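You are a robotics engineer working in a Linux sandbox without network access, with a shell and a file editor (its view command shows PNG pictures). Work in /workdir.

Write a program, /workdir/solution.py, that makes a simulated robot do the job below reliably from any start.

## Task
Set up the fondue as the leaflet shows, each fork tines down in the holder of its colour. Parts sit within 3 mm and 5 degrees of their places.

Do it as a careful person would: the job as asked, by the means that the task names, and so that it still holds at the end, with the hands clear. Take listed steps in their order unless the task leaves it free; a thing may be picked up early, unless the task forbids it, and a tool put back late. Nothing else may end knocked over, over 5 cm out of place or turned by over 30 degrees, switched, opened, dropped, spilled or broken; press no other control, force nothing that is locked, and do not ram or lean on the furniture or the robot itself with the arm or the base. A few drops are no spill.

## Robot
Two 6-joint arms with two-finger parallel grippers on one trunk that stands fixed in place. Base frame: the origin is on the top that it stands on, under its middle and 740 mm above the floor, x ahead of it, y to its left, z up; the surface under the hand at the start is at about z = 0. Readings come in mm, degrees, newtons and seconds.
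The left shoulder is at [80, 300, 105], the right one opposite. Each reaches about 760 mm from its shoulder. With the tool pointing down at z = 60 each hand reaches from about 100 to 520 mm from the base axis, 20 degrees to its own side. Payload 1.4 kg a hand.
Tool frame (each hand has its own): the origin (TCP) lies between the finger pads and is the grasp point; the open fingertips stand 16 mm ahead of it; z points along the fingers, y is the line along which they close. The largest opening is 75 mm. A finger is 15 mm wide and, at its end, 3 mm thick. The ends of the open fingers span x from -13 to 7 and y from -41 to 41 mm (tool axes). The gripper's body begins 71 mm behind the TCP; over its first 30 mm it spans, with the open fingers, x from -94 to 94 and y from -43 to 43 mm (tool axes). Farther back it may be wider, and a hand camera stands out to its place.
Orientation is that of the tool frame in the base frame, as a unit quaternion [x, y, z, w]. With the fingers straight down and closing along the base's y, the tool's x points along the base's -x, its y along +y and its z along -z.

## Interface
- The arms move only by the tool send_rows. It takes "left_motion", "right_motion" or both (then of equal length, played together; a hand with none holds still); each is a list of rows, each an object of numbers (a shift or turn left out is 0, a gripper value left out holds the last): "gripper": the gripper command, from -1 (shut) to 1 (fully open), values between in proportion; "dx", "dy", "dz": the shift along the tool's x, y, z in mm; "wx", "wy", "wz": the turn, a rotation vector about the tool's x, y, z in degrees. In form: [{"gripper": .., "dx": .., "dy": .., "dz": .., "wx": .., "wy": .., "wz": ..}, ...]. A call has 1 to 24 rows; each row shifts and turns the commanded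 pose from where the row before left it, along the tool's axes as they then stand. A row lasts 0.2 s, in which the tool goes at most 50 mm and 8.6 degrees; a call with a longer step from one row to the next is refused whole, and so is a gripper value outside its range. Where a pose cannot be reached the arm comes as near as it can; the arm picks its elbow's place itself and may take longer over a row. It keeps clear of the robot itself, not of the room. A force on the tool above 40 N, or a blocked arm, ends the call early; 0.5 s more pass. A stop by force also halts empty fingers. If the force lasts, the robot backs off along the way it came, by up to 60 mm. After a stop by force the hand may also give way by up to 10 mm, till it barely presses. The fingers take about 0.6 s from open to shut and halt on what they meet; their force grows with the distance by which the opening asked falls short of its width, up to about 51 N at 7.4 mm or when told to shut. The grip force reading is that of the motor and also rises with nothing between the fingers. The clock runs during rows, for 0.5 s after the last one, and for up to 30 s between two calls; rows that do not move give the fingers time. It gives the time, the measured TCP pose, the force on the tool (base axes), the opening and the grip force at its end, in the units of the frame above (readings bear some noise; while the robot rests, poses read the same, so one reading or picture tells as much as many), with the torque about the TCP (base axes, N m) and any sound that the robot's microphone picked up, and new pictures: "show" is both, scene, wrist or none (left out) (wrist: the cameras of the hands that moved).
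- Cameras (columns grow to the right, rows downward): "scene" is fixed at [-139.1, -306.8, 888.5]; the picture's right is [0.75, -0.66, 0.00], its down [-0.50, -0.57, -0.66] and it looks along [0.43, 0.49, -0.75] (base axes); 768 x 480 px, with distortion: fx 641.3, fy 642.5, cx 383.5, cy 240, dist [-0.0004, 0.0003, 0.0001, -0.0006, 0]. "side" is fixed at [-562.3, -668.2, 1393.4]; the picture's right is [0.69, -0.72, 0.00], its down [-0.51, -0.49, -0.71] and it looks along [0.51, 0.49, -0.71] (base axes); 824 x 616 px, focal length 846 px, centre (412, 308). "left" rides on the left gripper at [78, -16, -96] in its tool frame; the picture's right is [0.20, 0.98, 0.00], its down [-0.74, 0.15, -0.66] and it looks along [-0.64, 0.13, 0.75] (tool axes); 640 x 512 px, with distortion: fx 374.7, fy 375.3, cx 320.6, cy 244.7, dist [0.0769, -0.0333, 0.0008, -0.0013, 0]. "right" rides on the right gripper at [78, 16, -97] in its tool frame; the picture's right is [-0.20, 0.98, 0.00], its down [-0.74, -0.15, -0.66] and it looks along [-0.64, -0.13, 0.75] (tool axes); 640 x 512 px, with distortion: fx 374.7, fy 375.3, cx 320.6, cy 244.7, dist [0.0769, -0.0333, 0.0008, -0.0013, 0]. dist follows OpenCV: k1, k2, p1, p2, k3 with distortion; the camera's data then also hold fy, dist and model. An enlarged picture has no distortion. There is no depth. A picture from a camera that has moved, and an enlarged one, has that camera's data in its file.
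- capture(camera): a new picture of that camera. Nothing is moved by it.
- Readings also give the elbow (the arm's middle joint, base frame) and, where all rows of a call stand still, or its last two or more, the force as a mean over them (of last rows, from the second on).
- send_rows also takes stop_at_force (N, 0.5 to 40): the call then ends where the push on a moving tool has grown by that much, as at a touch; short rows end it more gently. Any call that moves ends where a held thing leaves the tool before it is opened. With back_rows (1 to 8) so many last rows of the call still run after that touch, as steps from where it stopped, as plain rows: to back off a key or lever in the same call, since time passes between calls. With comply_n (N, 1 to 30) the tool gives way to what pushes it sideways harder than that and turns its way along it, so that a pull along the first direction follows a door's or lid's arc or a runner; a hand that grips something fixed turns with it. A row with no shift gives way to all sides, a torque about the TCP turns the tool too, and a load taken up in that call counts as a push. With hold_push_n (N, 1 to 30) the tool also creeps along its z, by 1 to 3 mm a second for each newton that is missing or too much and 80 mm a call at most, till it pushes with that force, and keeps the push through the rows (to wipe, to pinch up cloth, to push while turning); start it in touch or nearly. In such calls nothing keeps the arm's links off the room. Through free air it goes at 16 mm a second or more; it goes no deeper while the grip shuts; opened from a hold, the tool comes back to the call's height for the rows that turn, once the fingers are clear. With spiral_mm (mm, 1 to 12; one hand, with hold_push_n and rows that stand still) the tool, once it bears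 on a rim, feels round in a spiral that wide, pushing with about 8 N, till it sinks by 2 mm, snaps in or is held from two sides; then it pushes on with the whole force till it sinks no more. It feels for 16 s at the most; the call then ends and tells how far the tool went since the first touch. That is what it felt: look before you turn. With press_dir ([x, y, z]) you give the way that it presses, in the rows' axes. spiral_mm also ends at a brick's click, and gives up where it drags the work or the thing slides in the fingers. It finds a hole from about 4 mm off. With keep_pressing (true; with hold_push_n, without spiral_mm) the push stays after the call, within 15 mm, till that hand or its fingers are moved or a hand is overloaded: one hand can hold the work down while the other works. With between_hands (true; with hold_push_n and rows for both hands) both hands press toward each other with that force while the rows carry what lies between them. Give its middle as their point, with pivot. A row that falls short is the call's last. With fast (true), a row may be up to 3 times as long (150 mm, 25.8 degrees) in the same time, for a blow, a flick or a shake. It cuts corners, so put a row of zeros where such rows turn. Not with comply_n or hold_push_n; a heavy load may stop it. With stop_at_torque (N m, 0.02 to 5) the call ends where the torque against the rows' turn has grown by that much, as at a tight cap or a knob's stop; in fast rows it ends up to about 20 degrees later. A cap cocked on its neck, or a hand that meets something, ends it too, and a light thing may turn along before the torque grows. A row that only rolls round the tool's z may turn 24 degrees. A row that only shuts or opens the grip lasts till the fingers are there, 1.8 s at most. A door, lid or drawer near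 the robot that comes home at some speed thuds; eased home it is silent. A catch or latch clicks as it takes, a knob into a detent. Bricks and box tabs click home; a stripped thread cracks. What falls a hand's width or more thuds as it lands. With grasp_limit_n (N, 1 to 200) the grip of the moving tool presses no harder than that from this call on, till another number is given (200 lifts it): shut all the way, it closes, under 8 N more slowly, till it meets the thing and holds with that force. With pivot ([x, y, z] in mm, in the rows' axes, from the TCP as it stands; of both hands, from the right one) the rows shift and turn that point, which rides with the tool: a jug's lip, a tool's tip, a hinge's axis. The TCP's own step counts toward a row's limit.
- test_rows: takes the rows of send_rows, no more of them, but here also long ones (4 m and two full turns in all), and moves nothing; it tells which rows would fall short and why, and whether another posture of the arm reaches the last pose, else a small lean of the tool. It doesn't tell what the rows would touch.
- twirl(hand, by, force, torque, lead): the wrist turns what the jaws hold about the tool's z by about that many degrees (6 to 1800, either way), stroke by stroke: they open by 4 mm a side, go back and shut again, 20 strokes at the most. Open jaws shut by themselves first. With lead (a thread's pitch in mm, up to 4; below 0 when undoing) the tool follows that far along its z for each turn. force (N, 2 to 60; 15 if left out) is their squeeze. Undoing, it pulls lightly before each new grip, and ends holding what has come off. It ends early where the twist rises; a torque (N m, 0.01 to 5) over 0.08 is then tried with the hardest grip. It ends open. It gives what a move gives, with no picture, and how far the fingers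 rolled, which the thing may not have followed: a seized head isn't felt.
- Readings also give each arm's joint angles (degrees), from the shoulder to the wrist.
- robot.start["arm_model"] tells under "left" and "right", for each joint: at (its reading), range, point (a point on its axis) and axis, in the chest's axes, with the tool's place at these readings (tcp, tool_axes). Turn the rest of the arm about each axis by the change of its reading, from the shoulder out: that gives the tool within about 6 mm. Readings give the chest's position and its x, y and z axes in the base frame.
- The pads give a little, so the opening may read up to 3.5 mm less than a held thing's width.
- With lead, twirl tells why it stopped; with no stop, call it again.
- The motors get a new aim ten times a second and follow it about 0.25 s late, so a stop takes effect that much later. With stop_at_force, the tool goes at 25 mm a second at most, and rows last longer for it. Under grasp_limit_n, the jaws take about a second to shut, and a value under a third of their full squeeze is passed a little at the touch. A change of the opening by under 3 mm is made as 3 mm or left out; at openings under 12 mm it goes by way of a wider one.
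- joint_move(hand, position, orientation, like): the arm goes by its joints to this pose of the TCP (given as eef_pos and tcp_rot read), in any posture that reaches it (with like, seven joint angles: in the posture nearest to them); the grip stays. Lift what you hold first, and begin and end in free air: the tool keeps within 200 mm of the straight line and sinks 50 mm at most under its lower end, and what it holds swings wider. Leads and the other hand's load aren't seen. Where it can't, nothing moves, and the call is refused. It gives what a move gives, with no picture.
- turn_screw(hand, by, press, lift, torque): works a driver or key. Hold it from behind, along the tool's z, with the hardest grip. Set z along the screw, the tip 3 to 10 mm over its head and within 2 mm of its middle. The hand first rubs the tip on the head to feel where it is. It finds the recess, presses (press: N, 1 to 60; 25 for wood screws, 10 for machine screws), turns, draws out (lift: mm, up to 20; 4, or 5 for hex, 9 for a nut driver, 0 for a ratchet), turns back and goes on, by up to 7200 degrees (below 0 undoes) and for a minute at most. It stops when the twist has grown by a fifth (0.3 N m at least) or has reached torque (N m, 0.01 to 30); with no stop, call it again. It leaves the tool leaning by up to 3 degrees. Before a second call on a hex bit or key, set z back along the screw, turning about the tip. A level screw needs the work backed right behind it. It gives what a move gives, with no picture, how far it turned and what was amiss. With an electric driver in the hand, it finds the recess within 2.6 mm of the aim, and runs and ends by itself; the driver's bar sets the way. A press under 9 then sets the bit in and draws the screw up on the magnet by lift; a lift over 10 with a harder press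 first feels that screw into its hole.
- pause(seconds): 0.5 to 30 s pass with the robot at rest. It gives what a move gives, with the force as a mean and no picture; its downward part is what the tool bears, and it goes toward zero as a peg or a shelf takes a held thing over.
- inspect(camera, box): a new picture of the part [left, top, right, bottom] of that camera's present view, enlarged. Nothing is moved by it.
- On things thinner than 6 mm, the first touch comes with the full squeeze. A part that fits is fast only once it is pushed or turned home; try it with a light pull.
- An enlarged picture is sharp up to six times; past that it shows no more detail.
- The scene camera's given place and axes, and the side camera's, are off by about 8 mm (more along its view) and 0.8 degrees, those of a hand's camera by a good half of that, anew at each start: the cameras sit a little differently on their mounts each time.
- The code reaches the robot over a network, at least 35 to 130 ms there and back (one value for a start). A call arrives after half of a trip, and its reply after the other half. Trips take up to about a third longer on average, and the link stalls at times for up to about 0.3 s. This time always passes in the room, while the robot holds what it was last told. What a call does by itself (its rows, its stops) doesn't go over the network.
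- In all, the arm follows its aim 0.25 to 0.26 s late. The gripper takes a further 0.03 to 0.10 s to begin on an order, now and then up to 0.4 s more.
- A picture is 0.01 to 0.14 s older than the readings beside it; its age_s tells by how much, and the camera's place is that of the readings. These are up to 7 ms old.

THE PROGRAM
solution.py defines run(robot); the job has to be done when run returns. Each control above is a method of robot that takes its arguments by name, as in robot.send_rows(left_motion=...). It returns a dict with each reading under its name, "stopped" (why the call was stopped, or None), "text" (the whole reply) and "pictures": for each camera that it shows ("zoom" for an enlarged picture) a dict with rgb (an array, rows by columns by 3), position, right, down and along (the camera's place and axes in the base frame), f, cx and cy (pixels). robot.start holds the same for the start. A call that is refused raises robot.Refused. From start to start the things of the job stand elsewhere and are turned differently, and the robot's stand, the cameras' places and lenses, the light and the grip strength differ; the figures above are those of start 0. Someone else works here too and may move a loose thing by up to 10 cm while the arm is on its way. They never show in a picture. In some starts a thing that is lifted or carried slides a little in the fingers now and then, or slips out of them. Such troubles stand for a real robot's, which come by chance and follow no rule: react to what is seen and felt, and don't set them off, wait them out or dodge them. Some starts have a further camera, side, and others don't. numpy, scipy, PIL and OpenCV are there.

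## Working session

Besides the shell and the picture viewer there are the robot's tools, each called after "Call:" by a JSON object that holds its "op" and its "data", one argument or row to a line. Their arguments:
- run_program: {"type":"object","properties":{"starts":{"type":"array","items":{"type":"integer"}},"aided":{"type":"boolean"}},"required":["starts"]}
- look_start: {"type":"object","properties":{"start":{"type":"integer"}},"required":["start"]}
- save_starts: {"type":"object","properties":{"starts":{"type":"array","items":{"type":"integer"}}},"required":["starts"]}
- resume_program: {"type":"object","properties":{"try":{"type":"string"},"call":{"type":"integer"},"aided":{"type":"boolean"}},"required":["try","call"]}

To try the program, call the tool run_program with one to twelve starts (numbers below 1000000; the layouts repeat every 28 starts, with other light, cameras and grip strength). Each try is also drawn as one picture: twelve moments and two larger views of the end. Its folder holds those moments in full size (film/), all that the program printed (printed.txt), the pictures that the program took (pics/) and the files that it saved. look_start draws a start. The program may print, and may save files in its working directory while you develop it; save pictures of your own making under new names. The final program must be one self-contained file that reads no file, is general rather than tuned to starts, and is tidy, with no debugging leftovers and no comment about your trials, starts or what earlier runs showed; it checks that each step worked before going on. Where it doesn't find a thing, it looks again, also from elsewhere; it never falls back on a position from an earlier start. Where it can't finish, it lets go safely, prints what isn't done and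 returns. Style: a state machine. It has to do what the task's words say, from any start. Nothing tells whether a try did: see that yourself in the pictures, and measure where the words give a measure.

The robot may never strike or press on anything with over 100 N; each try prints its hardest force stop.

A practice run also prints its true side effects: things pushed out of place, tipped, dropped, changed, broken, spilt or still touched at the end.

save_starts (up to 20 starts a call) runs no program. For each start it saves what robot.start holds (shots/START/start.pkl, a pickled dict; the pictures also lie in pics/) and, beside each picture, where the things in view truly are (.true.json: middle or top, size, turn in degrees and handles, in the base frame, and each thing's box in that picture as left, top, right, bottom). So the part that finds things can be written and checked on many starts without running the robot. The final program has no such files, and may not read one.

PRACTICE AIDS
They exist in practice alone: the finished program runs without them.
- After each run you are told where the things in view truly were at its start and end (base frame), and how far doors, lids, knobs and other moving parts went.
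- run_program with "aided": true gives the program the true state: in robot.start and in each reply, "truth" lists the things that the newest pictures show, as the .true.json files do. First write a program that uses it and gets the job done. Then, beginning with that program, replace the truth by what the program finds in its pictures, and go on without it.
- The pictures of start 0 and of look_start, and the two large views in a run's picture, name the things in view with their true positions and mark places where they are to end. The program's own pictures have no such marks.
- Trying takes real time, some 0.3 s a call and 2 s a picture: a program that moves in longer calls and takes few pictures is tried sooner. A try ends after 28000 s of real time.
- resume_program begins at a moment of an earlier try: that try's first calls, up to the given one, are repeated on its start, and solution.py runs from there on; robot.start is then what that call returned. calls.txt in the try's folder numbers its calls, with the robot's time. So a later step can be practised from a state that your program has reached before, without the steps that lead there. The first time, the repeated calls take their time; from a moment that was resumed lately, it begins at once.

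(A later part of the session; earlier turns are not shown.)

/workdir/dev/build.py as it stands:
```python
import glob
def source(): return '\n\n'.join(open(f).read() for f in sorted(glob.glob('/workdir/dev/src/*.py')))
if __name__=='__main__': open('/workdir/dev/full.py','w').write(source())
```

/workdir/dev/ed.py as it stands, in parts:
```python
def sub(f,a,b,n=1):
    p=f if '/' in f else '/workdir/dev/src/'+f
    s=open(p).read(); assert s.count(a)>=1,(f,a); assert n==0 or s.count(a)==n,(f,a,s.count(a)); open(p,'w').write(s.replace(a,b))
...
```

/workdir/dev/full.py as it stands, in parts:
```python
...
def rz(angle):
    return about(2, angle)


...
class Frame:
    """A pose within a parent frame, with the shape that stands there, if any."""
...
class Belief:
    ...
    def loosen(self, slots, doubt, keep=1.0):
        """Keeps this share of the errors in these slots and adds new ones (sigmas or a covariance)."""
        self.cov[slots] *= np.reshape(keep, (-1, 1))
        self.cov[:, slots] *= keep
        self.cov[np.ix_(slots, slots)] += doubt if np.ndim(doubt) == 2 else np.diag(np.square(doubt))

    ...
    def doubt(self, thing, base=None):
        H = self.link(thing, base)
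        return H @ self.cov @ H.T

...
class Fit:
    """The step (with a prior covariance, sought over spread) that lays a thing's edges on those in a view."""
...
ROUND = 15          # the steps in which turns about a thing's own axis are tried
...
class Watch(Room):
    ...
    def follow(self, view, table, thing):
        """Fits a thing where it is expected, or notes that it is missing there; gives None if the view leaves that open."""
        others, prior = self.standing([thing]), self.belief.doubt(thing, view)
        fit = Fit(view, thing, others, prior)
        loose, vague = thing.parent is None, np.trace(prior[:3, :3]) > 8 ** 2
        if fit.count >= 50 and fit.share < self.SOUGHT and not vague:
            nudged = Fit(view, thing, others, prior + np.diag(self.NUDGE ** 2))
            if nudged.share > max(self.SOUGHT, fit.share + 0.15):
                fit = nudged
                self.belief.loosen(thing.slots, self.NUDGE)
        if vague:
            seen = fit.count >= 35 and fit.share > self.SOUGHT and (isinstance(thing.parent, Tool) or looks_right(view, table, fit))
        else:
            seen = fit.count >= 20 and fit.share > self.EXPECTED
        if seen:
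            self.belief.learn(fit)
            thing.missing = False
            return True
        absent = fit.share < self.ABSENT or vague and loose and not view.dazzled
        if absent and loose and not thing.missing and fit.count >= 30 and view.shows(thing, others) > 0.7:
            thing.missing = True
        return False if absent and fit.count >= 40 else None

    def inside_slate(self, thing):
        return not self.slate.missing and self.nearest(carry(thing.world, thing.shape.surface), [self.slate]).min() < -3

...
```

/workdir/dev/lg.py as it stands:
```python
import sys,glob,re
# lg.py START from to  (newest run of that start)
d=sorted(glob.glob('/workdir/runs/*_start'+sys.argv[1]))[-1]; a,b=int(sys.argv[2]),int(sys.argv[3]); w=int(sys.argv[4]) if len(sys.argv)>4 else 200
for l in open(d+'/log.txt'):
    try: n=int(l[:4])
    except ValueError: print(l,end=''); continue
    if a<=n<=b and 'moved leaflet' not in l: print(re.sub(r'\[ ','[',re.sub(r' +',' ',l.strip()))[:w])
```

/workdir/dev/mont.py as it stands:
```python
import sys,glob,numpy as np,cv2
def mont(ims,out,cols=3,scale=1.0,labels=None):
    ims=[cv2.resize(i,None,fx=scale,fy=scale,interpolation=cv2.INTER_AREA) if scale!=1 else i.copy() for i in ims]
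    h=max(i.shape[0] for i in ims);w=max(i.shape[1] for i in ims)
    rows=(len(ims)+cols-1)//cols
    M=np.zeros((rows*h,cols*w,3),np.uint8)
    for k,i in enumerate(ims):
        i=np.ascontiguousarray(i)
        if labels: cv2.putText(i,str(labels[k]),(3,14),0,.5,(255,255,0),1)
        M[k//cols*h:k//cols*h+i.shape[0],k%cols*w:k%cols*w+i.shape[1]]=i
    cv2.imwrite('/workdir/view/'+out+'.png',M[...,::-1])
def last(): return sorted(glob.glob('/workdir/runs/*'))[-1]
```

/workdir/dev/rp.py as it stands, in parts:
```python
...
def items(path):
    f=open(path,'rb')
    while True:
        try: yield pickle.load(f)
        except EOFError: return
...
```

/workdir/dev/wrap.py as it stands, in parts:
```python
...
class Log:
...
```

```bash
cd /workdir/dev/src; cat d_see.py e_find.py; cat ../ov.py
```

```text
# ---------------------------------------------------------------- pictures, and fitting shapes to their edges

def camera_pose(picture):
    return tidy(pose(np.c_[picture["right"], picture["down"], picture["along"]], picture["position"]))


def in_sight(points, eye, things):
    """Which points none of these things hides from eye."""
    seen = np.ones(len(points), bool)
    for thing in things:
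        T = thing.world
        rays, middle = points[seen] - eye, carry(T, thing.shape.middle) - eye
        share = np.clip(rays @ middle / (rays * rays).sum(1), 0, 1)
        passing = norm(rays * share[:, None] - middle) < thing.shape.radius + 5
        if passing.any():
            passing[passing] = thing.shape.hides(carry(inv(T), rays[passing] + eye), carry(inv(T), eye), thing.grow)
            seen[seen] = ~passing
    return seen


class View(Frame):
    """A picture, taken by a camera's frame among the robot's parts that block its sight."""

    FINEST = 3.0            # pixels for each mm, beyond which enlarging shows more than the shapes hold

    def __init__(self, picture, camera, blockers):
        super().__init__(parent=camera)
        eye = self.world[:3, 3]
        self.blockers = [b for b in blockers if b.shape.distance(carry(inv(b.world), [eye]))[0] > 5]
        self.rgb = picture["rgb"]
        self.f = np.array([picture["f"], picture.get("fy", picture["f"])])
        self.centre = np.array([picture["cx"], picture["cy"]]) - 0.5
        self.dist = picture.get("dist", np.zeros(5))
        self.size = np.array(self.rgb.shape[1::-1])

    def glare(self):
        """Where the picture is blown out, so that no edge can show."""
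        return cv2.erode(cv2.blur(self.rgb, (3, 3)).min(2), np.ones((5, 5))) > 245

    @property
    def dazzled(self):
        return self.glare.mean() > 0.15

    def levels(self):
        levels = [cv2.GaussianBlur(np.sqrt(self.rgb.astype(np.float32) + 4) * 16, (0, 0), 0.7)]
        for _ in range(3):
            levels.append(cv2.pyrDown(levels[-1]))
        return levels

    def narrow(self, points):
        """Narrows the view to the part that shows these points, if that is small enough to be worth it, and gives that part."""
        pixels, depth = self.project(points[self.sees(points)])
        if len(pixels) < 5:
            return None
        fineness = self.f[0] / np.median(depth)
        share = max(*(np.ptp(pixels, axis=0) + 24 * fineness) / self.size, fineness / self.FINEST, 1 / 6)
        if share > 0.75:
            return None
        corner = ((pixels.min(0) + pixels.max(0) - share * self.size) / 2).clip(0, (1 - share) * self.size)
        self.f, self.centre = self.f / share, (self.centre - corner) / share
        return np.r_[corner, corner + share * self.size].astype(int).tolist()

    def project(self, points):
        """Pixels and depths of points in the room."""
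        local = carry(inv(self.world), points)
        depth = local[..., 2]
        a, b = (np.clip(local[..., i] / np.maximum(depth, 1), -1.2, 1.2) for i in (0, 1))
        k1, k2, p1, p2, _ = self.dist
        r = a * a + b * b
        gain = 1 + k1 * r + k2 * r * r
        bent = np.stack([a * gain + 2 * p1 * a * b + p2 * (r + 2 * a * a), b * gain + 2 * p2 * a * b + p1 * (r + 2 * b * b)], -1)
        return bent * self.f + self.centre, depth

    def sees(self, points, things=()):
        """Which points lie in the picture, hidden neither by the robot nor by these things."""
        pixels, depth = self.project(points)
        seen = (depth > 20) & (pixels > 3).all(-1) & (pixels < self.size - 4).all(-1)
        seen[seen] = in_sight(points[seen], self.world[:3, 3], [*self.blockers, *things])
        return seen

    def shows(self, thing, others):
        """The share of a thing's edges that lies in the picture with nothing else before it."""
        points = thing.shape.edges(carry(inv(thing.world), self.world[:3, 3]), 4)[0]
        return self.sees(carry(thing.world, points), others).mean()

    def sample(self, pixels, level=0):
        flat = (pixels.reshape(-1, pixels.shape[-2], 2) / 2 ** level).astype(np.float32)
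        values = cv2.remap(self.levels[level], flat, None, cv2.INTER_LINEAR, borderMode=cv2.BORDER_REPLICATE)
        return values.reshape(*pixels.shape[:-1], 3)

    def colours(self, points, things=()):
        """The colours of those of the points that can be seen."""
        points = points[self.sees(points, things)]
        return self.sample(self.project(points)[0][None])[0] if len(points) else np.zeros((0, 3))


class Trace:
    """The visible edge points of a thing in a view."""

    POINT_SHARE = 0.2       # neighbouring edge points err alike, so each counts for only so much
    BLUR = 0.8              # pixels by which a point may lie off its edge
    STRETCH_ERROR = 0.2     # mm and pixels by which a stretch of edge may be off as a whole

    def __init__(self, view, thing, others, spacing=6):
        T, eye = thing.world, view.world[:3, 3]
        scale = norm(carry(T, thing.shape.middle) - eye) / view.f[0]
        points, tangents, stretches = thing.shape.edges(carry(inv(T), eye), max(spacing * scale, 1.0))
        points, tangents = carry(T, points), tangents @ T[:3, :3].T
        keep = view.sees(points, others) & (np.abs((unit(points - eye) * tangents).sum(1)) < 0.985)
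        self.view, self.points, self.stretches = view, points[keep], stretches[keep]
        self.blur = np.hypot(self.BLUR, thing.shape.blur / scale)
        self.pixels, self.depths = view.project(self.points)
        self.along = unit(view.project(self.points + 0.1 * tangents[keep])[0] - self.pixels)
        self.normal = self.along[:, ::-1] * (1, -1)
        pull = ((view.project(self.points + 0.1 * np.eye(3)[:, None])[0] - self.pixels) * self.normal).sum(2).T / 0.1
        self.slopes = np.c_[pull, np.cross(self.points - T[:3, 3], pull) * RAD]     # pixels for each mm and degree

    def search(self, reach, count=5):
        """Offsets and strengths of the clearest picture edges within reach across each point."""
        level = int(np.clip(np.ceil(np.log2(reach / 20)), 0, 3))
        step = 2 ** level
        across = np.arange(-int(reach / step) - 2, int(reach / step) + 3) * step
        along = np.array([-2.5, -1.25, 0, 1.25, 2.5]) * min(step, 2)
        spots = (self.pixels[:, None, None] + along[:, None, None] * self.along[:, None, None]
                 + across[:, None] * self.normal[:, None, None])
        values = self.view.sample(spots, level)
        rise = norm(((values[:, :, 2:] - values[:, :, :-2]) / 2).mean(1))
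        sideways = norm(values[:, -1, 1:-1] - values[:, 0, 1:-1]) / (along[-1] - along[0]) * step
        left, mid, right = rise[:, :-2], rise[:, 1:-1], rise[:, 2:]
        peak = (mid > left) & (mid >= right) & (sideways[:, 1:-1] < 0.7 * mid)
        offset = across[2:-2] + step * 0.5 * (right - left) / np.maximum(2 * mid - left - right, 1e-6)
        above = np.maximum(mid - np.clip(2.2 * np.percentile(rise, 25), 1.0, 4.0), 0)
        strength = peak * above / (above + 4)
        best = np.argsort(-strength, 1)[:, :count]
        return np.take_along_axis(offset, best, 1), np.take_along_axis(strength, best, 1), step

    def evidence(self, weights, pulls):
        """The information about the thing's pose, and the pull on it, from those of its points."""
        J, members = self.slopes, self.stretches == np.unique(self.stretches)[:, None]
        slack = members @ (1 + (self.view.f[0] / self.depths) ** 2) / members.sum(1) * self.STRETCH_ERROR ** 2
        sums = members @ (J * weights[:, None])
        absorbed = sums.T / (members @ weights + 1 / slack)
        return (J.T * weights) @ J - absorbed @ sums, pulls @ J - absorbed @ (members @ pulls)

    def promise(self):
        """The information that a picture may be expected to give."""
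        weights = np.full(len(self.points), 0.6 * self.POINT_SHARE / self.blur ** 2)
        return self.evidence(weights, 0 * weights)[0]


class Fit:
    """The step (with a prior covariance, sought over spread) that lays a thing's edges on those in a view."""

    STRAY = 0.08            # the weight of the chance that a point has no edge in the picture

    def __init__(self, view, thing, others, prior, spread=None, starts=24):
        self.view, self.thing, self.others = view, thing, others
        self.firmness, self.information = np.linalg.inv(prior + 1e-6 * np.eye(6)), np.zeros((6, 6))
        self.step, self.gain, self.count = np.zeros(6), 0.0, 0
        self.share = self.proven = 0.0      # the share of the edge points that match: of those clear of glare, and of all
        spread = prior if spread is None else np.linalg.inv(self.firmness + np.diag(np.power(spread, -2.0)))
        for _ in range(6):
            reach = self.improve(spread, starts)
            if reach <= 5:
                break
            spread, starts = spread / 9 + (reach > 12) * self.cov * 8 / 9, max(1, starts // 3)
        if reach:
            self.improve(self.cov, 1)

    @property
    def cov(self):
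        return np.linalg.inv(self.firmness + self.information)

    @property
    def placed(self):
        return Frame(changed(self.thing.world, self.step), shape=self.thing.shape)

    def improve(self, spread, starts):
        placed = self.placed
        trace = Trace(self.view, placed, [placed, *self.others])
        legible = ~self.view.glare[tuple(np.rint(trace.pixels).astype(int).T[::-1])]
        self.count = legible.sum()
        if self.count < 8:
            self.share = self.proven = 0.0
            return 0
        J = trace.slopes
        reach = np.clip(2.5 * np.percentile(np.sqrt(((J @ spread) * J).sum(1)), 80), 4, 150)
        offsets, strengths, fine = trace.search(reach)
        steps = np.random.default_rng(0).normal(size=(starts, 6)) @ np.linalg.cholesky(spread + 1e-9 * np.eye(6)).T
        steps[0] = 0
        squares = (J[:, :, None] * J[:, None, :]).reshape(len(J), -1)
        for width in np.r_[np.geomspace(max(reach / 4, fine), trace.blur * fine, 8), [trace.blur * fine] * 3]:
            miss = (offsets - (steps @ J.T)[:, :, None]) / width
            match = strengths * np.exp(-0.5 * np.minimum(miss * miss, 60))
            total = match.sum(2) + self.STRAY
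            weight = trace.POINT_SHARE * match / total[:, :, None] / width ** 2
            information = (weight.sum(2) @ squares).reshape(starts, 6, 6)
            pull = (weight * offsets).sum(2) @ J - self.firmness @ self.step
            steps = np.linalg.solve(information + self.firmness, pull[:, :, None])[:, :, 0]
        moved = steps + self.step
        gain = trace.POINT_SHARE * np.log(total / self.STRAY).sum(1) - 0.5 * ((moved @ self.firmness) * moved).sum(1)
        best = gain.argmax()
        matched = total[best] > 2 * self.STRAY
        self.gain, self.share, self.proven = gain[best], matched[legible].mean(), matched.mean()
        self.information, pull = trace.evidence(weight[best].sum(1), (weight[best] * offsets).sum(1))
        self.step = change(self.thing.world, changed(placed.world, self.cov @ (pull - self.firmness @ self.step)))
        return reach
# ---------------------------------------------------------------- finding a thing anywhere on the table

# Each colour's ranges of brightness, of red over green and of green over blue, as logarithms against the table's own.
TINTS = {"dark": ((-9, -0.35), (-0.2, 0.22), (-0.2, 0.22)), "plain": ((-9, 9), (-0.2, 0.22), (-0.25, 0.25)),
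         "white": ((0.08, 9), (-0.15, 0.15), (-0.15, 0.15)), "cream": ((-0.6, 9), (0, 0.22), (0.02, 0.32)),
         "red": ((-9, 9), (0.25, 9), (-0.15, 0.4)), "brass": ((-9, 9), (0, 0.5), (0.35, 9)),
         "yellow": ((-0.45, 9), (-0.15, 0.35), (0.4, 9)), "green": ((-9, 9), (-9, -0.25), (0.15, 9)),
         "blue": ((-9, 9), (-9, 0), (-9, -0.28)), "table": ((-0.42, 0.22), (-0.1, 0.1), (-0.13, 0.13))}
TABLE_STEP, TABLE_SIZE = 20.0, (34, 62)
TABLE = np.column_stack(grid(*map(np.arange, TABLE_SIZE), [0])) * TABLE_STEP + (40, -440, 0)
CELL = 3.0


def has_colour(values, table, colour):
    if colour == "painted":
        return np.any([has_colour(values, table, each) for each in COLOURS], 0)
    if colour.startswith("not "):
        return ~has_colour(values, table, colour[4:])
    ratios = (values / table) ** 2
    tint = np.log(np.stack([ratios.mean(-1), ratios[..., 0] / ratios[..., 1], ratios[..., 1] / ratios[..., 2]], -1))
    low, high = np.transpose(TINTS[colour])
    return ((tint > low) & (tint < high)).all(-1)


def looks_right(view, table, fit):
    """Whether a fit has edges enough to speak for itself, or else each visible group of marks has its colour; the first has to show."""
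    groups = [has_colour(view.colours(carry(fit.placed.world, points), fit.others), table, colour) for colour, points in fit.thing.shape.marks]
    return fit.count > (80 if view.dazzled else 200) and fit.share > 0.85 or len(groups[0]) >= 3 and all(group.mean() >= 0.5 for group in groups if len(group) >= 3)


def likely_poses(view, table, thing, lying, others, count=3):
    """The shifts and turns of a lying pose with which a thing best matches a view's colours and the run of its edges."""
    eye = view.world[:3, 3]
    spots = TABLE[view.sees(TABLE) & (norm(TABLE - eye) < 1.9 * view.f[0])]
    if len(spots) < 4:
        return []
    turns = rz(thing.table_turns) @ lying
    above = carry(inv(lying), 1000 * UP)
    edges, tangents, _ = thing.shape.edges(above, thing.shape.radius / 7)
    shown = ~thing.shape.hides(edges, above, -0.25) & (np.abs(tangents @ unit(above)) < 0.2)
    edges, tangents = carry(turns, edges[shown]), tangents[shown] @ turns[:, :3, :3].swapaxes(1, 2)
    margin = int(norm(edges[0, :, :2]).max() / CELL) + 6
    xs, ys = (np.arange(low - margin * CELL, high + (margin + 1) * CELL, CELL) for low, high in zip(spots.min(0), spots.max(0)[:2]))
    level = int(np.clip(np.log2(CELL * view.f[0] / np.median(norm(spots - eye))), 0, 2))

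    @functools.cache
    def layer(z):
        """The picture laid flat at a height, and where it shows that height."""
        points = np.stack(np.broadcast_arrays(xs[:, None], ys, z), -1)
        few = points[1::3, 1::3]
        seen = view.sees(few.reshape(-1, 3), others).reshape(few.shape[:2]).astype(np.float32)
        return view.sample(view.project(points)[0], level), cv2.resize(seen, (len(ys), len(xs)))

    colours = np.zeros((len(turns), len(xs) - 2 * margin, len(ys) - 2 * margin), np.float32)
    for colour, points in thing.shape.marks:
        points = carry(turns, points)
        values, seen = layer(round(points[0, :, 2].mean()))
        match = cv2.dilate(has_colour(values, table, colour).astype(np.float32), np.ones((3, 3))) * seen + 0.45 * (1 - seen)
        match /= points.shape[1] * len(thing.shape.marks)
        for total, cells in zip(colours, np.rint(points[..., :2] / CELL).astype(int) + margin):
            for i, j in cells:
                total += match[i:i + total.shape[0], j:j + total.shape[1]]
    kept = np.flatnonzero(colours > 0.55)
    kept = kept[np.argsort(-colours.flat[kept])[:50000]]
    k, i, j = np.unravel_index(kept, colours.shape)
    score = colours.flat[kept]

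    heights = 4 * np.rint(edges[0, :, 2] / 4)
    cells = np.rint(edges[..., :2] / CELL).astype(int) + margin
    for z in np.unique(heights) if len(kept) else ():
        values, seen = layer(z)
        slope = cv2.Sobel(values, -1, 0, 1) + 1j * cv2.Sobel(values, -1, 1, 0)
        run = seen * (slope ** 2).sum(2) / ((np.abs(slope) ** 2).sum(2) + 60 ** 2)
        for n in np.flatnonzero(heights == z):
            across = (tangents[:, n, 1] + 1j * tangents[:, n, 0]) ** 2
            score += (run[i + cells[k, n, 0], j + cells[k, n, 1]] * across[k]).real / len(heights)

    poses, found = at(xs[i + margin], ys[j + margin], 0) @ turns[k], []
    while len(score) and score.max() > 0.98 and len(found) < count:
        found.append(poses[score.argmax()])
        score[(norm(poses[:, :2, 3] - found[-1][:2, 3]) < 15) & (angle_between(poses[:, :3, 0], found[-1][:3, 0]) < 90)] = 0
    return found
import sys,cv2,glob
from mont import mont
d=sys.argv[1]; d=d if '/' in d else sorted(glob.glob('/workdir/runs/*_start'+d))[-1]
ns=sys.argv[2:]; ims=[cv2.imread('%s/ov/%04d.jpg'%(d,int(n)))[...,::-1] for n in ns]
mont(ims,'a',2 if len(ns)<=4 else 3,1 if len(ns)<=4 else .8,ns)
```

```bash
cd /workdir/dev; python ov.py 122 41 367 378 394; sed -n 1,117p src/b_shapes.py | grep -n -i -A14 "^POT"; grep -h -o -E "pot [0-9]+/[0-9.]+ found" /workdir/runs/01[5-8]_*/log.txt | tr '\n' ';'
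```

```text
60:POT = Shape(
61-    tubes=[*[(0, 0, 45.1 + 0.107 * (z + 7), 47.2 + 0.107 * z, max(z, 1), min(z + 7, 55.7)) for z in range(0, 56, 7)], (0, 0, 0, 45, 1, 4)],
62-    hulls=[box((-14.4, 51, 42), (14.4, 69.2, 46.6), rz(a)) for a in (0, 180)],
63-    rings=[(0, 0, 53.75, 55.7), (0, 0, 50.8, 55.7), (0, 0, 47.8, 2.2)],
64-    walls=[(0, 0, 47.9, 2, 53.65, 55.7)],
65-    lines=[carry(rz(a) @ up(z), ends) for a in (0, 180) for z in (41.8, 46.7)
66-           for ends in ([(-12, 69.3, 0), (12, 69.3, 0)], *[[(x, 54, 0), (x, 67, 0)] for x in (-14.5, 14.5)])],
67-    marks=[("cream", circle(32, 56.1)), ("red", circle(52.2, 56.1)), ("red", np.column_stack(grid([-8, 8], [-62, 62], [48])))])
68-
69-GUARD = Shape(
70-    tubes=[(0, 0, 31.8, 34, 14, 24), (0, 0, 45, 56, 6.9, 8.9), (0, 0, 40, 47, 9, 11.5), (0, 0, 34, 40, 11.5, 14), (0, 0, 47, 49, 0.5, 7)],
71-    rings=[(0, 0, 56, 6.8), (0, 0, 56, 8.9), (0, 0, 34, 16), (0, 0, 33.9, 24), (0, 0, 31.9, 24), (0, 0, 31.8, 14)],
72-    walls=[wall(0, 0, 34, 16, 24)],
73-    marks=[("plain", circle(46, 12.5))])
74-
pot 127/0.90 found;pot 101/0.79 found;pot 119/0.89 found;pot 122/0.90 found;pot 128/0.81 found;pot 120/0.86 found;pot 119/0.85 found;pot 113/0.89 found;pot 128/0.78 found;pot 127/0.84 found;pot 119/0.86 found;pot 110/0.91 found;pot 135/0.84 found;pot 109/0.84 found;pot 145/0.83 found;pot 119/0.87 found;pot 115/0.86 found;pot 138/0.83 found;pot 39/0.90 found;pot 98/0.91 found;pot 120/0.86 found;pot 113/0.82 found;pot 108/0.84 found;pot 113/0.85 found;pot 156/0.92 found;pot 121/0.92 found;pot 128/0.89 found;pot 118/0.86 found;pot 122/0.86 found;pot 113/0.84 found;pot 112/0.86 found;pot 123/0.81 found;pot 114/0.92 found;pot 108/0.88 found;pot 117/0.85 found;pot 112/0.86 found;pot 116/0.90 found;pot 106/0.84 found;pot 122/0.80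 found;pot 146/0.90 found;
```

View /workdir/view/a.png

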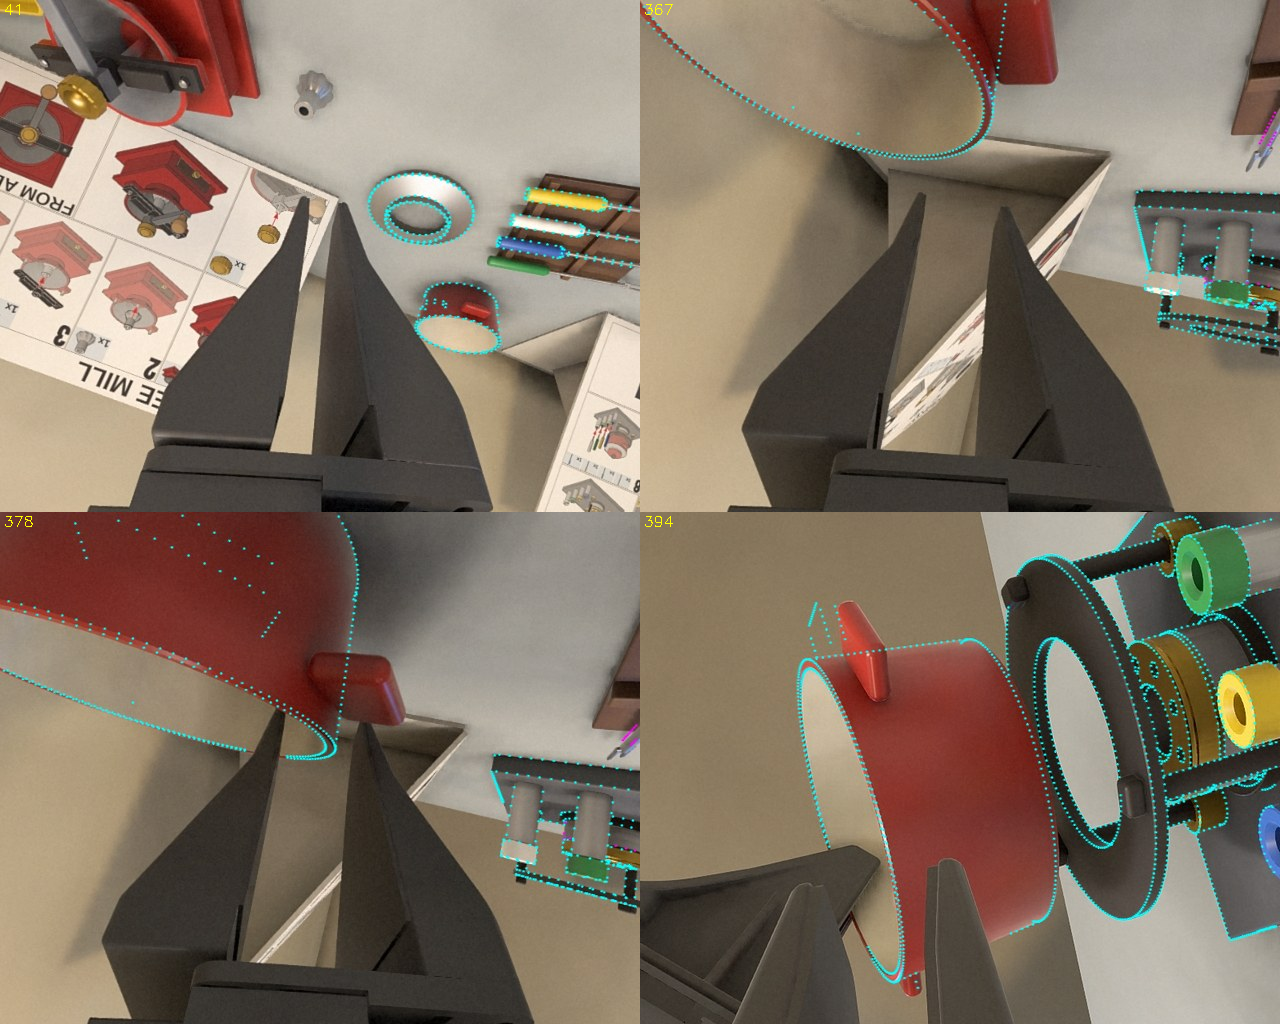

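```bash
cd /workdir/dev; cat src/c_belief.py; cat rp.py; python lg.py 122 215 280 200 | grep -v " app " | head -30
```

```text
# ---------------------------------------------------------------- what is believed: a tree of frames and a Kalman filter

class Frame:
    """A pose within a parent frame, with the shape that stands there, if any."""

    def __init__(self, T=np.eye(4), parent=None, shape=None, grow=-0.25):
        self.T, self.parent, self.shape, self.grow = np.array(T), parent, shape, grow
        self.slots = np.zeros(0, int)

    @property
    def world(self):
        return self.T if self.parent is None else self.parent.world @ self.T

    def lineage(self):
        return [self] + (self.parent.lineage() if self.parent else [])

    def slopes(self):
        """How each of the frame's unknowns shifts and turns it, in its parent's axes."""
        return np.eye(6)

    def correct(self, step):
        self.T = changed(self.T, step)


class Belief:
    """The joint covariance of the errors of all frames that are not known exactly."""

    MODEL_ERROR = np.array([0.15, 0.15, 0.15, 0.12, 0.12, 0.12])

    def __init__(self):
        self.frames, self.cov = [], np.zeros((0, 0))

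    def add(self, frame, sigmas):
        frame.slots = len(self.cov) + np.arange(len(sigmas))
        self.frames.append(frame)
        self.cov = np.pad(self.cov, (0, len(sigmas)))
        self.loosen(frame.slots, sigmas)
        return frame

    def loosen(self, slots, doubt, keep=1.0):
        """Keeps this share of the errors in these slots and adds new ones (sigmas or a covariance)."""
        self.cov[slots] *= np.reshape(keep, (-1, 1))
        self.cov[:, slots] *= keep
        self.cov[np.ix_(slots, slots)] += doubt if np.ndim(doubt) == 2 else np.diag(np.square(doubt))

    def link(self, thing, base):
        """How the unknowns shift and turn a thing against a base frame, in the room's axes."""
        H, origin = np.zeros((6, len(self.cov))), thing.world[:3, 3]
        for sign, end in ((1, thing), (-1, base)):
            for frame in end.lineage() if end else []:
                if len(frame.slots):
                    axes = both(frame.parent.world) if frame.parent else np.eye(6)
                    H[:, frame.slots] += sign * lever(origin - frame.world[:3, 3]) @ axes @ frame.slopes()
        return H

    def doubt(self, thing, base=None):
        H = self.link(thing, base)
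        return H @ self.cov @ H.T

    def hand_over(self, thing, parent):
        """Makes a thing ride on another frame."""
        back = inv(parent.world) if parent else np.eye(4)
        H = both(back) @ self.link(thing, parent)
        self.cov[thing.slots] = H @ self.cov
        self.cov[:, thing.slots] = self.cov @ H.T
        thing.T, thing.parent = back @ thing.world, parent

    def measure(self, H, information, pull):
        gain = self.cov @ H.T @ np.linalg.inv(np.eye(6) + information @ H @ self.cov @ H.T)
        self.cov = self.cov - gain @ information @ H @ self.cov
        self.cov = (self.cov + self.cov.T) / 2
        step = gain @ pull
        for frame in self.frames:
            frame.correct(step[frame.slots])

    def learn(self, fit):
        size = np.repeat([norm(fit.step[:3]), norm(fit.step[3:])], 3)
        damping = np.linalg.inv(np.eye(6) + fit.information @ np.diag(self.MODEL_ERROR ** 2 + (0.03 * size) ** 2))
        self.measure(self.link(fit.thing, fit.view), damping @ fit.information, damping @ (fit.information + fit.firmness) @ fit.step)

    def level(self, thing, base, height):
        """Takes it as given that a thing stands upright at this height."""
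        information = np.diag([0, 0, 10, 25, 25, 0])
        T = thing.world
        self.measure(self.link(thing, base), information, information @ np.r_[0, 0, height - T[2, 3], np.cross(T[:3, 2], UP) / RAD])
"""rp.py START [from to]: replays the belief events of a recorded run with the present code; log goes to /tmp/rpSTART.txt"""
import sys,glob,pickle,os
from wrap import *
import wrap as W
def items(path):
    f=open(path,'rb')
    while True:
        try: yield pickle.load(f)
        except EOFError: return
def replay(start,until=10**9,pictures=False,hook=None):
    d=start if '/' in start else sorted(glob.glob('/workdir/runs/*_start'+start))[-1]
    out='/tmp/rp'+d.split('start')[-1]; os.makedirs(out,exist_ok=True); os.chdir(out); Log.f=open('log.txt','w')
    recs=items(d+'/rec.pkl'); first=unpack(next(recs))
    class R:
        class Refused(Exception): pass
        start=first; truth={t['name']:t for t in first.get('truth') or []}; fresh=set(); last=first; cur=None
    class J(W.Dev):
        def calm(s): pass
    J.pictures=pictures; job=J(R); Ev.f=None; N=names(job); n=0
    for a in job.arms:
        a.calm=lambda:None; a.picture=lambda part=None:next(iter(unpack(R.cur)['pictures'].values()))
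    events=list(items(d+'/events.pkl')); looks={e[1] for e in events if e[0]=='look'}
    marks={}
    for l in open(d+'/log.txt'):
        w=l.split()
        if len(w)>3 and w[2] in('PICK','PLACE','SET_DOWN','HAND_OVER'): marks[int(w[0])]=' '.join(w[3:])
    for name,k,who,args in events:
        if k>until: break
        while n<k:
            if n in marks: job.thing=N[marks[n]]
            n+=1; R.cur=r=next(recs); Log.n=n; Log.t=r.get('time_s',Log.t)
            R.truth.update({t['name']:t for t in r.get('truth') or []}); R.fresh={t['name'] for t in r.get('truth') or []}
            if r.get('name')=='capture' and n not in looks:
                arm=N[r['call']['camera']]; view=View(arm.picture(),arm.camera,[]); tips=Frame(parent=arm.tool,shape=fingers(arm.gap))
                fit=Fit(view,tips,[],job.belief.doubt(tips,view),starts=60)
                if fit.share>=job.SOUGHT: job.belief.learn(fit)
        args=[N[x[1]] if isinstance(x,tuple) and len(x)==2 and x[0]=='@' else x for x in args]
        if name=='note': N[who].note(R.cur)
        elif name=='look':
            v=job.look(N[who],*args); hook and hook(job,N[who],args[0],v,R)
        elif name=='bear': N[who].bear(*args)
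        else:
            if name=='hand_over':
                for a in job.arms: a.held=args[0] if args[1] is a.tool else None if a.held is args[0] else a.held
            getattr(job.belief,name)(*args)
    return job
if __name__=='__main__':
    replay(sys.argv[1],int(sys.argv[2]) if len(sys.argv)>2 else 10**9,True)
218 322 look l gap 46.2 stand 339/0.83 [0. -0.2 -0.3 -0. 0. 0. ]; err [-18.8 16.6 -1.1] tilt 0.1/0
223 327 grasped True gap 24.9
226 331 look l gap 24.3 stand 346/0.73 [-1.1 5.4 -1.3 3.6 2. -0.4]; err [-18.1 16.8 1.3] tilt 4.9/6
226 331 PLACE stand
226 331 put left stand at [482.9 516.9 14.3] q [30.5 10.3 116.3 4.6 -10.3 -13.7]
230 339 look l gap 24.3 slate 59/1.00; stand 346/0.76 [0. 0.2 -0.1 0.2 0.2 -0. ]; err [-12.9 14.9 1.2] tilt 1.1/4; serr [-13.4 14.9 0.2]; vg 0.48
235 343 look l gap 24.3 slate 128/0.90; stand 341/0.73 [0. 0. -0. 0. 0. 0.]; err [-13.4 14.8 0.7] tilt 0.2/3; serr [-13.4 14.9 0.2]; vg 0.40
239 347 SETBACK place Setback the stand does not go down
239 347 RECOVER stand
242 351 PLACE stand
242 351 put left stand at [482.8 517. 14.3] q [30.6 10.3 116.4 4.6 -10.1 -13.8]
245 353 look l gap 24.3 slate 95/0.99; stand 350/0.90 [-3.1 -0.9 -3. 0. 1.8 -0.1]; err [-13.4 14.3 0.4] tilt 2.0/2; serr [-13.4 14.9 0.2]; vg 0.47
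250 358 look l gap 24.3 slate 121/0.89; stand 342/0.87 [0.1 0.1 0.3 -0.2 -0.3 0.3]; err [-14. 15.2 0.7] tilt 0.5/0; serr [-13.5 14.9 0.2]; vg 0.39
257 364 look l gap 24.3 slate 111/0.93; stand 345/0.91 [-0.1 0.2 -0.3 -0.1 0. 0.1]; err [-13. 15.1 0.3] tilt 0.1/0; serr [-13.5 14.9 0.2]; vg 0.38
260 367 SETBACK place Setback the stand does not go down
260 367 RECOVER stand
263 370 PLACE stand
263 370 put left stand at [482.8 516.9 14.3] q [30.9 9.8 117.5 2.6 -9.4 -14.2]
266 372 look l gap 24.3 slate 66/1.00; stand 327/0.85 [-0.2 1. -1.3 0.6 0.2 0.4]; err [-13.5 15. -0.7] tilt 0.8/1; serr [-13.5 14.9 0.2]; vg 0.44
271 376 look l gap 24.3 slate 115/0.96; stand 320/0.88 [0. 0.2 -0.1 0. -0. 0.1]; err [-14.2 14.3 -0.9] tilt 0.2/0; serr [-13.5 14.9 0.2]; vg 0.38
277 381 look l gap 24.0 slate 139/0.86; stand 323/0.90 [-0. -1. 1.5 -0.8 -0.3 -0.2]; err [-12.6 13.3 -0.6] tilt 1.1/2; serr [-12.3 12.7 -0.9]; vg 0.95
277 381 SETBACK place Setback the stand is not in its seat
277 381 RECOVER stand
280 386 SET_DOWN stand
280 386 put left stand at [220. 100. 0.] q [-22.4 -9.6 134.9 33.9 48. 55.3]
```

```bash
cd /workdir/dev; python lg.py 122 250 280 170 | cut -c1-150; python ov.py 122 235 257 271 277;  python - <<'E'
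from rp import items
d='/workdir/runs/018_start122'
last={}
for i,r in enumerate(items(d+'/rec.pkl')):
    for t in r.get('truth') or []:
        if t['name'] in('pot stand','fondue slate') and 215<i<360:
            k=(t['centre'],t['yaw'],t['tilt'])
            if k!=last.get(t['name']): print(i,t['name'],*k); last[t['name']]=k
E
```

```text
250 358 look l gap 24.3 slate 121/0.89; stand 342/0.87 [0.1 0.1 0.3 -0.2 -0.3 0.3]; err [-14. 15.2 0.7] tilt 0.5/0; serr [-13.5 14.9 0.2]; vg 0.39
251 359 app l z 29 err [-1.9 -0.5 -2.2 0.1 0.6 -0.3] trim [-0.3 -0.8 -5.9 -0.2 0.3 0. ] F [-1.4 0.1 -0.7]
253 361 app l z 41 err [-1.9 0.9 -0.5 0.3 0.3 -0.1] trim [-1.4 -0.3 -6.1 -0.1 0.5 -0. ] F [3.7 2.6 -2.2]
254 362 app l z 37 err [1.4 2.7 2.2 0.5 -0.1 -0.1] trim [-0.5 1.3 -4.4 0.2 0.4 -0.1] F [3.5 1.6 -2. ]
255 363 app l z 33 err [-1. 0.7 -2.1 -0. 0.2 0.1] trim [-1.1 1.8 -5.8 0.2 0.5 -0. ] F [-0.3 -1.6 -0.4]
257 364 look l gap 24.3 slate 111/0.93; stand 345/0.91 [-0.1 0.2 -0.3 -0.1 0. 0.1]; err [-13. 15.1 0.3] tilt 0.1/0; serr [-13.5 14.9 0.2]; vg 0.38
258 365 app l z 29 err [0.1 -0.1 0.1 -0.1 -0.1 -0. ] trim [-1.1 1.8 -5.8 0.2 0.5 -0. ] F [0. 0.4 -0.8]
259 366 app l z 24 err [-3.7 -2.1 -4.8 -0.5 0.7 -0. ] trim [-2.4 1.1 -7.6 0. 0.7 -0. ] F [-2.4 0.1 3.5]
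260 367 app l z 19 err [-7.8 -2.5 -8.5 -0.9 1.9 0.3] trim [-4.9 0.4 -10. -0.2 1.2 0. ] F [-2.5 -1.1 8.1]
260 367 SETBACK place Setback the stand does not go down
260 367 RECOVER stand
263 370 PLACE stand
263 370 put left stand at [482.8 516.9 14.3] q [30.9 9.8 117.5 2.6 -9.4 -14.2]
266 372 look l gap 24.3 slate 66/1.00; stand 327/0.85 [-0.2 1. -1.3 0.6 0.2 0.4]; err [-13.5 15. -0.7] tilt 0.8/1; serr [-13.5 14.9 0.2]; vg 0.44
267 374 app l z 41 err [-0.7 0.3 -6.5 -0.5 -0.1 0.2] trim [-0.6 0.4 -4.7 -0.2 -0. 0.1] F [-0.7 -0.3 -1.2]
268 374 app l z 37 err [-0.3 0. -0.7 -0.4 0.2 -0.1] trim [-0.7 0.7 -5.2 -0.4 0. 0. ] F [-0.1 -0.1 0.1]
269 375 app l z 33 err [0.2 -0.4 -0.6 -0. 0.2 -0. ] trim [-0.4 0.4 -5.6 -0.4 0.1 0. ] F [0.5 -0.4 0.5]
271 376 look l gap 24.3 slate 115/0.96; stand 320/0.88 [0. 0.2 -0.1 0. -0. 0.1]; err [-14.2 14.3 -0.9] tilt 0.2/0; serr [-13.5 14.9 0.2]; vg 0.38
272 378 app l z 29 err [0. -0.6 -1.2 -0.1 0.2 -0.1] trim [-0.3 0. -6.3 -0.5 0.2 -0. ] F [0.4 0. 0.3]
273 378 app l z 24 err [-0.2 -0.2 0.8 0. 0.2 -0.1] trim [-0.3 -0. -6. -0.5 0.3 -0. ] F [-0.5 0.6 0.8]
274 379 app l z 19 err [-1.2 -0.3 -3.2 0. 0.3 -0. ] trim [-0.6 -0.1 -7.2 -0.5 0.4 -0. ] F [-8.1 -3.1 3.7]
275 380 app l z 14 err [-1.6 0.7 -5.8 0.1 0.6 0.2] trim [-1.1 0.1 -9.4 -0.4 0.5 0. ] F [-10.7 -2.7 13.5]
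277 381 look l gap 24.0 slate 139/0.86; stand 323/0.90 [-0. -1. 1.5 -0.8 -0.3 -0.2]; err [-12.6 13.3 -0.6] tilt 1.1/2; serr [-12.3 12.7 -0.9]; vg 0.95
277 381 SETBACK place Setback the stand is not in its seat
277 381 RECOVER stand
280 386 SET_DOWN stand
280 386 put left stand at [220. 100. 0.] q [-22.4 -9.6 134.9 33.9 48. 55.3]
216 fondue slate [497.0, 477.0, 34.0] -90.0 0
216 pot stand [561.0, 676.0, 36.0] -102.0 0
223 pot stand [560.0, 676.0, 36.0] -104.0 0
224 pot stand [565.0, 684.0, 70.0] -103.0 6
225 pot stand [564.0, 683.0, 70.0] -103.0 6
227 pot stand [499.0, 513.0, 105.0] -90.0 6
228 pot stand [496.0, 505.0, 90.0] -90.0 4
229 pot stand [496.0, 505.0, 89.0] -90.0 4
231 pot stand [496.0, 503.0, 80.0] -90.0 4
232 pot stand [496.0, 501.0, 73.0] -90.0 3
233 pot stand [496.0, 500.0, 67.0] -90.0 3
234 pot stand [497.0, 501.0, 68.0] -90.0 3
236 pot stand [497.0, 502.0, 65.0] -90.0 3
237 pot stand [497.0, 502.0, 62.0] -90.0 3
239 pot stand [498.0, 502.0, 62.0] -90.0 2
240 pot stand [499.0, 502.0, 61.0] -90.0 0
241 pot stand [495.0, 502.0, 94.0] -90.0 2
242 pot stand [494.0, 502.0, 93.0] -90.0 2
243 pot stand [489.0, 497.0, 80.0] -90.0 3
244 pot stand [492.0, 499.0, 82.0] -90.0 2
246 pot stand [495.0, 500.0, 79.0] -90.0 1
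247 pot stand [496.0, 504.0, 77.0] -90.0 0
248 pot stand [496.0, 503.0, 67.0] -89.0 0
249 pot stand [497.0, 503.0, 67.0] -89.0 0
251 pot stand [497.0, 504.0, 66.0] -89.0 0
252 pot stand [501.0, 504.0, 80.0] -90.0 1
253 pot stand [498.0, 502.0, 76.0] -90.0 0
254 pot stand [494.0, 501.0, 69.0] -90.0 1
255 pot stand [496.0, 502.0, 70.0] -90.0 0
256 pot stand [496.0, 502.0, 69.0] -90.0 0
258 pot stand [497.0, 503.0, 63.0] -89.0 2
259 pot stand [500.0, 505.0, 64.0] -89.0 2
260 pot stand [503.0, 506.0, 64.0] -90.0 2
262 pot stand [499.0, 504.0, 99.0] -90.0 1
263 pot stand [498.0, 503.0, 98.0] -90.0 1
264 pot stand [494.0, 501.0, 86.0] -90.0 1
265 pot stand [496.0, 502.0, 88.0] -90.0 1
267 pot stand [497.0, 503.0, 83.0] -90.0 1
268 pot stand [496.0, 502.0, 73.0] -90.0 0
269 pot stand [496.0, 502.0, 69.0] -90.0 0
270 pot stand [497.0, 503.0, 69.0] -90.0 0
272 pot stand [497.0, 503.0, 66.0] -90.0 0
273 pot stand [496.0, 502.0, 59.0] -90.0 0
274 pot stand [497.0, 503.0, 59.0] -90.0 0
275 pot stand [497.0, 503.0, 58.0] -90.0 2
278 pot stand [497.0, 504.0, 58.0] -90.0 2
279 pot stand [499.0, 504.0, 92.0] -90.0 1
280 pot stand [498.0, 504.0, 91.0] -90.0 1
281 pot stand [434.0, 242.0, 217.0] -148.0 8
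282 pot stand [231.0, 93.0, 67.0] 136.0 0
283 pot stand [224.0, 91.0, 64.0] 134.0 0
284 pot stand [223.0, 91.0, 64.0] 134.0 0
286 pot stand [218.0, 93.0, 56.0] 133.0 1
287 pot stand [219.0, 92.0, 48.0] 133.0 1
288 pot stand [221.0, 93.0, 42.0] 134.0 0
289 pot stand [222.0, 93.0, 42.0] 134.0 0
291 pot stand [221.0, 92.0, 40.0] 133.0 0
292 pot stand [220.0, 92.0, 36.0] 133.0 0
293 pot stand [221.0, 92.0, 36.0] 133.0 0
295 pot stand [221.0, 93.0, 36.0] 133.0 0
298 pot stand [221.0, 93.0, 36.0] 134.0 0
299 pot stand [221.0, 92.0, 36.0] 134.0 0
300 pot stand [221.0, 93.0, 36.0] 134.0 0
320 pot stand [221.0, 93.0, 36.0] 133.0 0
321 pot stand [227.0, 92.0, 71.0] 133.0 1
322 pot stand [226.0, 93.0, 71.0] 133.0 1
324 pot stand [444.0, 168.0, 258.0] -160.0 31
325 pot stand [512.0, 376.0, 422.0] -101.0 53
326 pot stand [499.0, 498.0, 90.0] -91.0 1
327 pot stand [499.0, 499.0, 90.0] -91.0 1
333 pot stand [494.0, 498.0, 80.0] -91.0 1
334 pot stand [498.0, 501.0, 76.0] -91.0 0
335 pot stand [497.0, 500.0, 68.0] -90.0 0
336 pot stand [498.0, 501.0, 68.0] -90.0 0
339 pot stand [498.0, 502.0, 66.0] -90.0 0
340 pot stand [500.0, 505.0, 83.0] -90.0 1
341 pot stand [497.0, 503.0, 77.0] -90.0 0
342 pot stand [496.0, 502.0, 68.0] -90.0 1
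343 pot stand [499.0, 503.0, 68.0] -90.0 0
344 pot stand [499.0, 502.0, 67.0] -90.0 0
347 pot stand [497.0, 501.0, 63.0] -90.0 0
348 pot stand [497.0, 502.0, 59.0] -90.0 0
349 pot stand [497.0, 502.0, 53.0] -90.0 0
350 pot stand [497.0, 502.0, 50.0] -90.0 0
```

View /workdir/view/a.png

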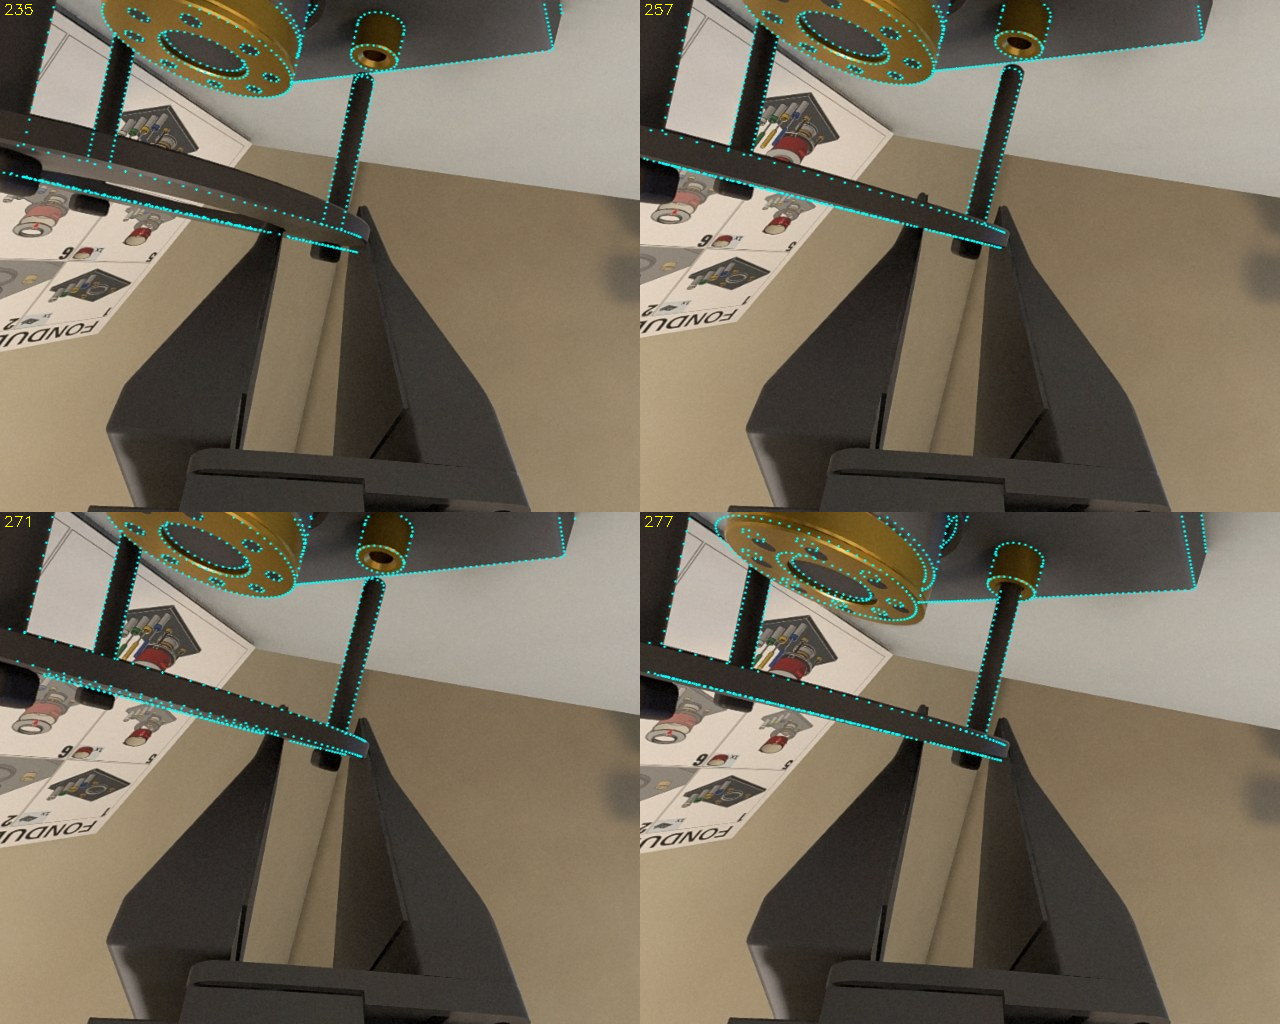

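```bash
cd /workdir/dev; cat ed.py; python - <<'E'
from ed import *
sub('d_see','''    @property
    def placed(self):''','''    @property
    def merit(self):
        """How much the edge points that match speak for the fit, less what the others say against it."""
        return self.count * (2.5 * self.share - 1.5)

    @property
    def placed(self):''')
sub('i_watch','''        loose, vague = thing.parent is None, np.trace(prior[:3, :3]) > 8 ** 2
''','''        loose, vague = thing.parent is None, np.trace(prior[:3, :3]) > 8 ** 2
        if ROUND < thing.period < 360 and fit.count >= 100 and not thing.placed:
            fit = self.respun(view, thing, fit)
''')
sub('i_watch','''    def inside_slate(self''','''    def respun(self, view, thing, fit):
        """This fit, or a new one once the thing is believed turned about its own axis, if that suits the view much better."""
        prior = self.belief.doubt(thing, view) + np.diag([0, 0, 0, 0, 0, (ROUND / 2) ** 2])
        rivals = {spin: Fit(view, Frame(thing.world @ rz(spin), shape=thing.shape), fit.others, prior) for spin in range(0, thing.period, ROUND)}
        spin = max(rivals, key=lambda each: rivals[each].merit)
        print('RESPIN', thing.name, spin, fit.count, round(fit.share, 2), rivals[spin].count, round(rivals[spin].share, 2), round(rivals[spin].merit - fit.merit), rivals[spin].step[5].round(1), file=__import__('wrap').Log.f)
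        if rivals[spin].share < self.SOUGHT or rivals[spin].merit < fit.merit + 15000 + 0.1 * fit.count:
            return fit
        axis = np.r_[0, 0, 0, thing.T[:3, 2]] * ROUND / 2
        thing.T, rivals[spin].thing = thing.T @ rz(spin), thing
        self.belief.loosen(thing.slots, np.outer(axis, axis))
        return rivals[spin]

    def inside_slate(self''')
E
python build.py; export OMP_NUM_THREADS=1 OPENBLAS_NUM_THREADS=1; (time (echo 122 111 115 119 80 104 79 93 | xargs -n1 -P2 sh -c 'python rp.py $0 520')) 2>&1 | tail -5
```

```text
def sub(f,a,b,n=1):
    p=f if '/' in f else '/workdir/dev/src/'+f
    s=open(p).read(); assert s.count(a)>=1,(f,a); assert n==0 or s.count(a)==n,(f,a,s.count(a)); open(p,'w').write(s.replace(a,b))
def between(f,a,b,new):
    p=f if '/' in f else '/workdir/dev/src/'+f
    s=open(p).read(); assert s.count(a)==1,(f,a,s.count(a)); i=s.index(a); j=s.index(b,i+1) if b else len(s); open(p,'w').write(s[:i]+new+s[j:])

real	2m23.244s
user	4m36.869s
sys	0m1.492sTraceback (most recent call last):
  File "<stdin>", line 2, in <module>
  File "/workdir/dev/ed.py", line 3, in sub
    s=open(p).read(); assert s.count(a)>=1,(f,a); assert n==0 or s.count(a)==n,(f,a,s.count(a)); open(p,'w').write(s.replace(a,b))
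      ~~~~^^^
FileNotFoundError: [Errno 2] No such file or directory: '/workdir/dev/src/d_see'
```

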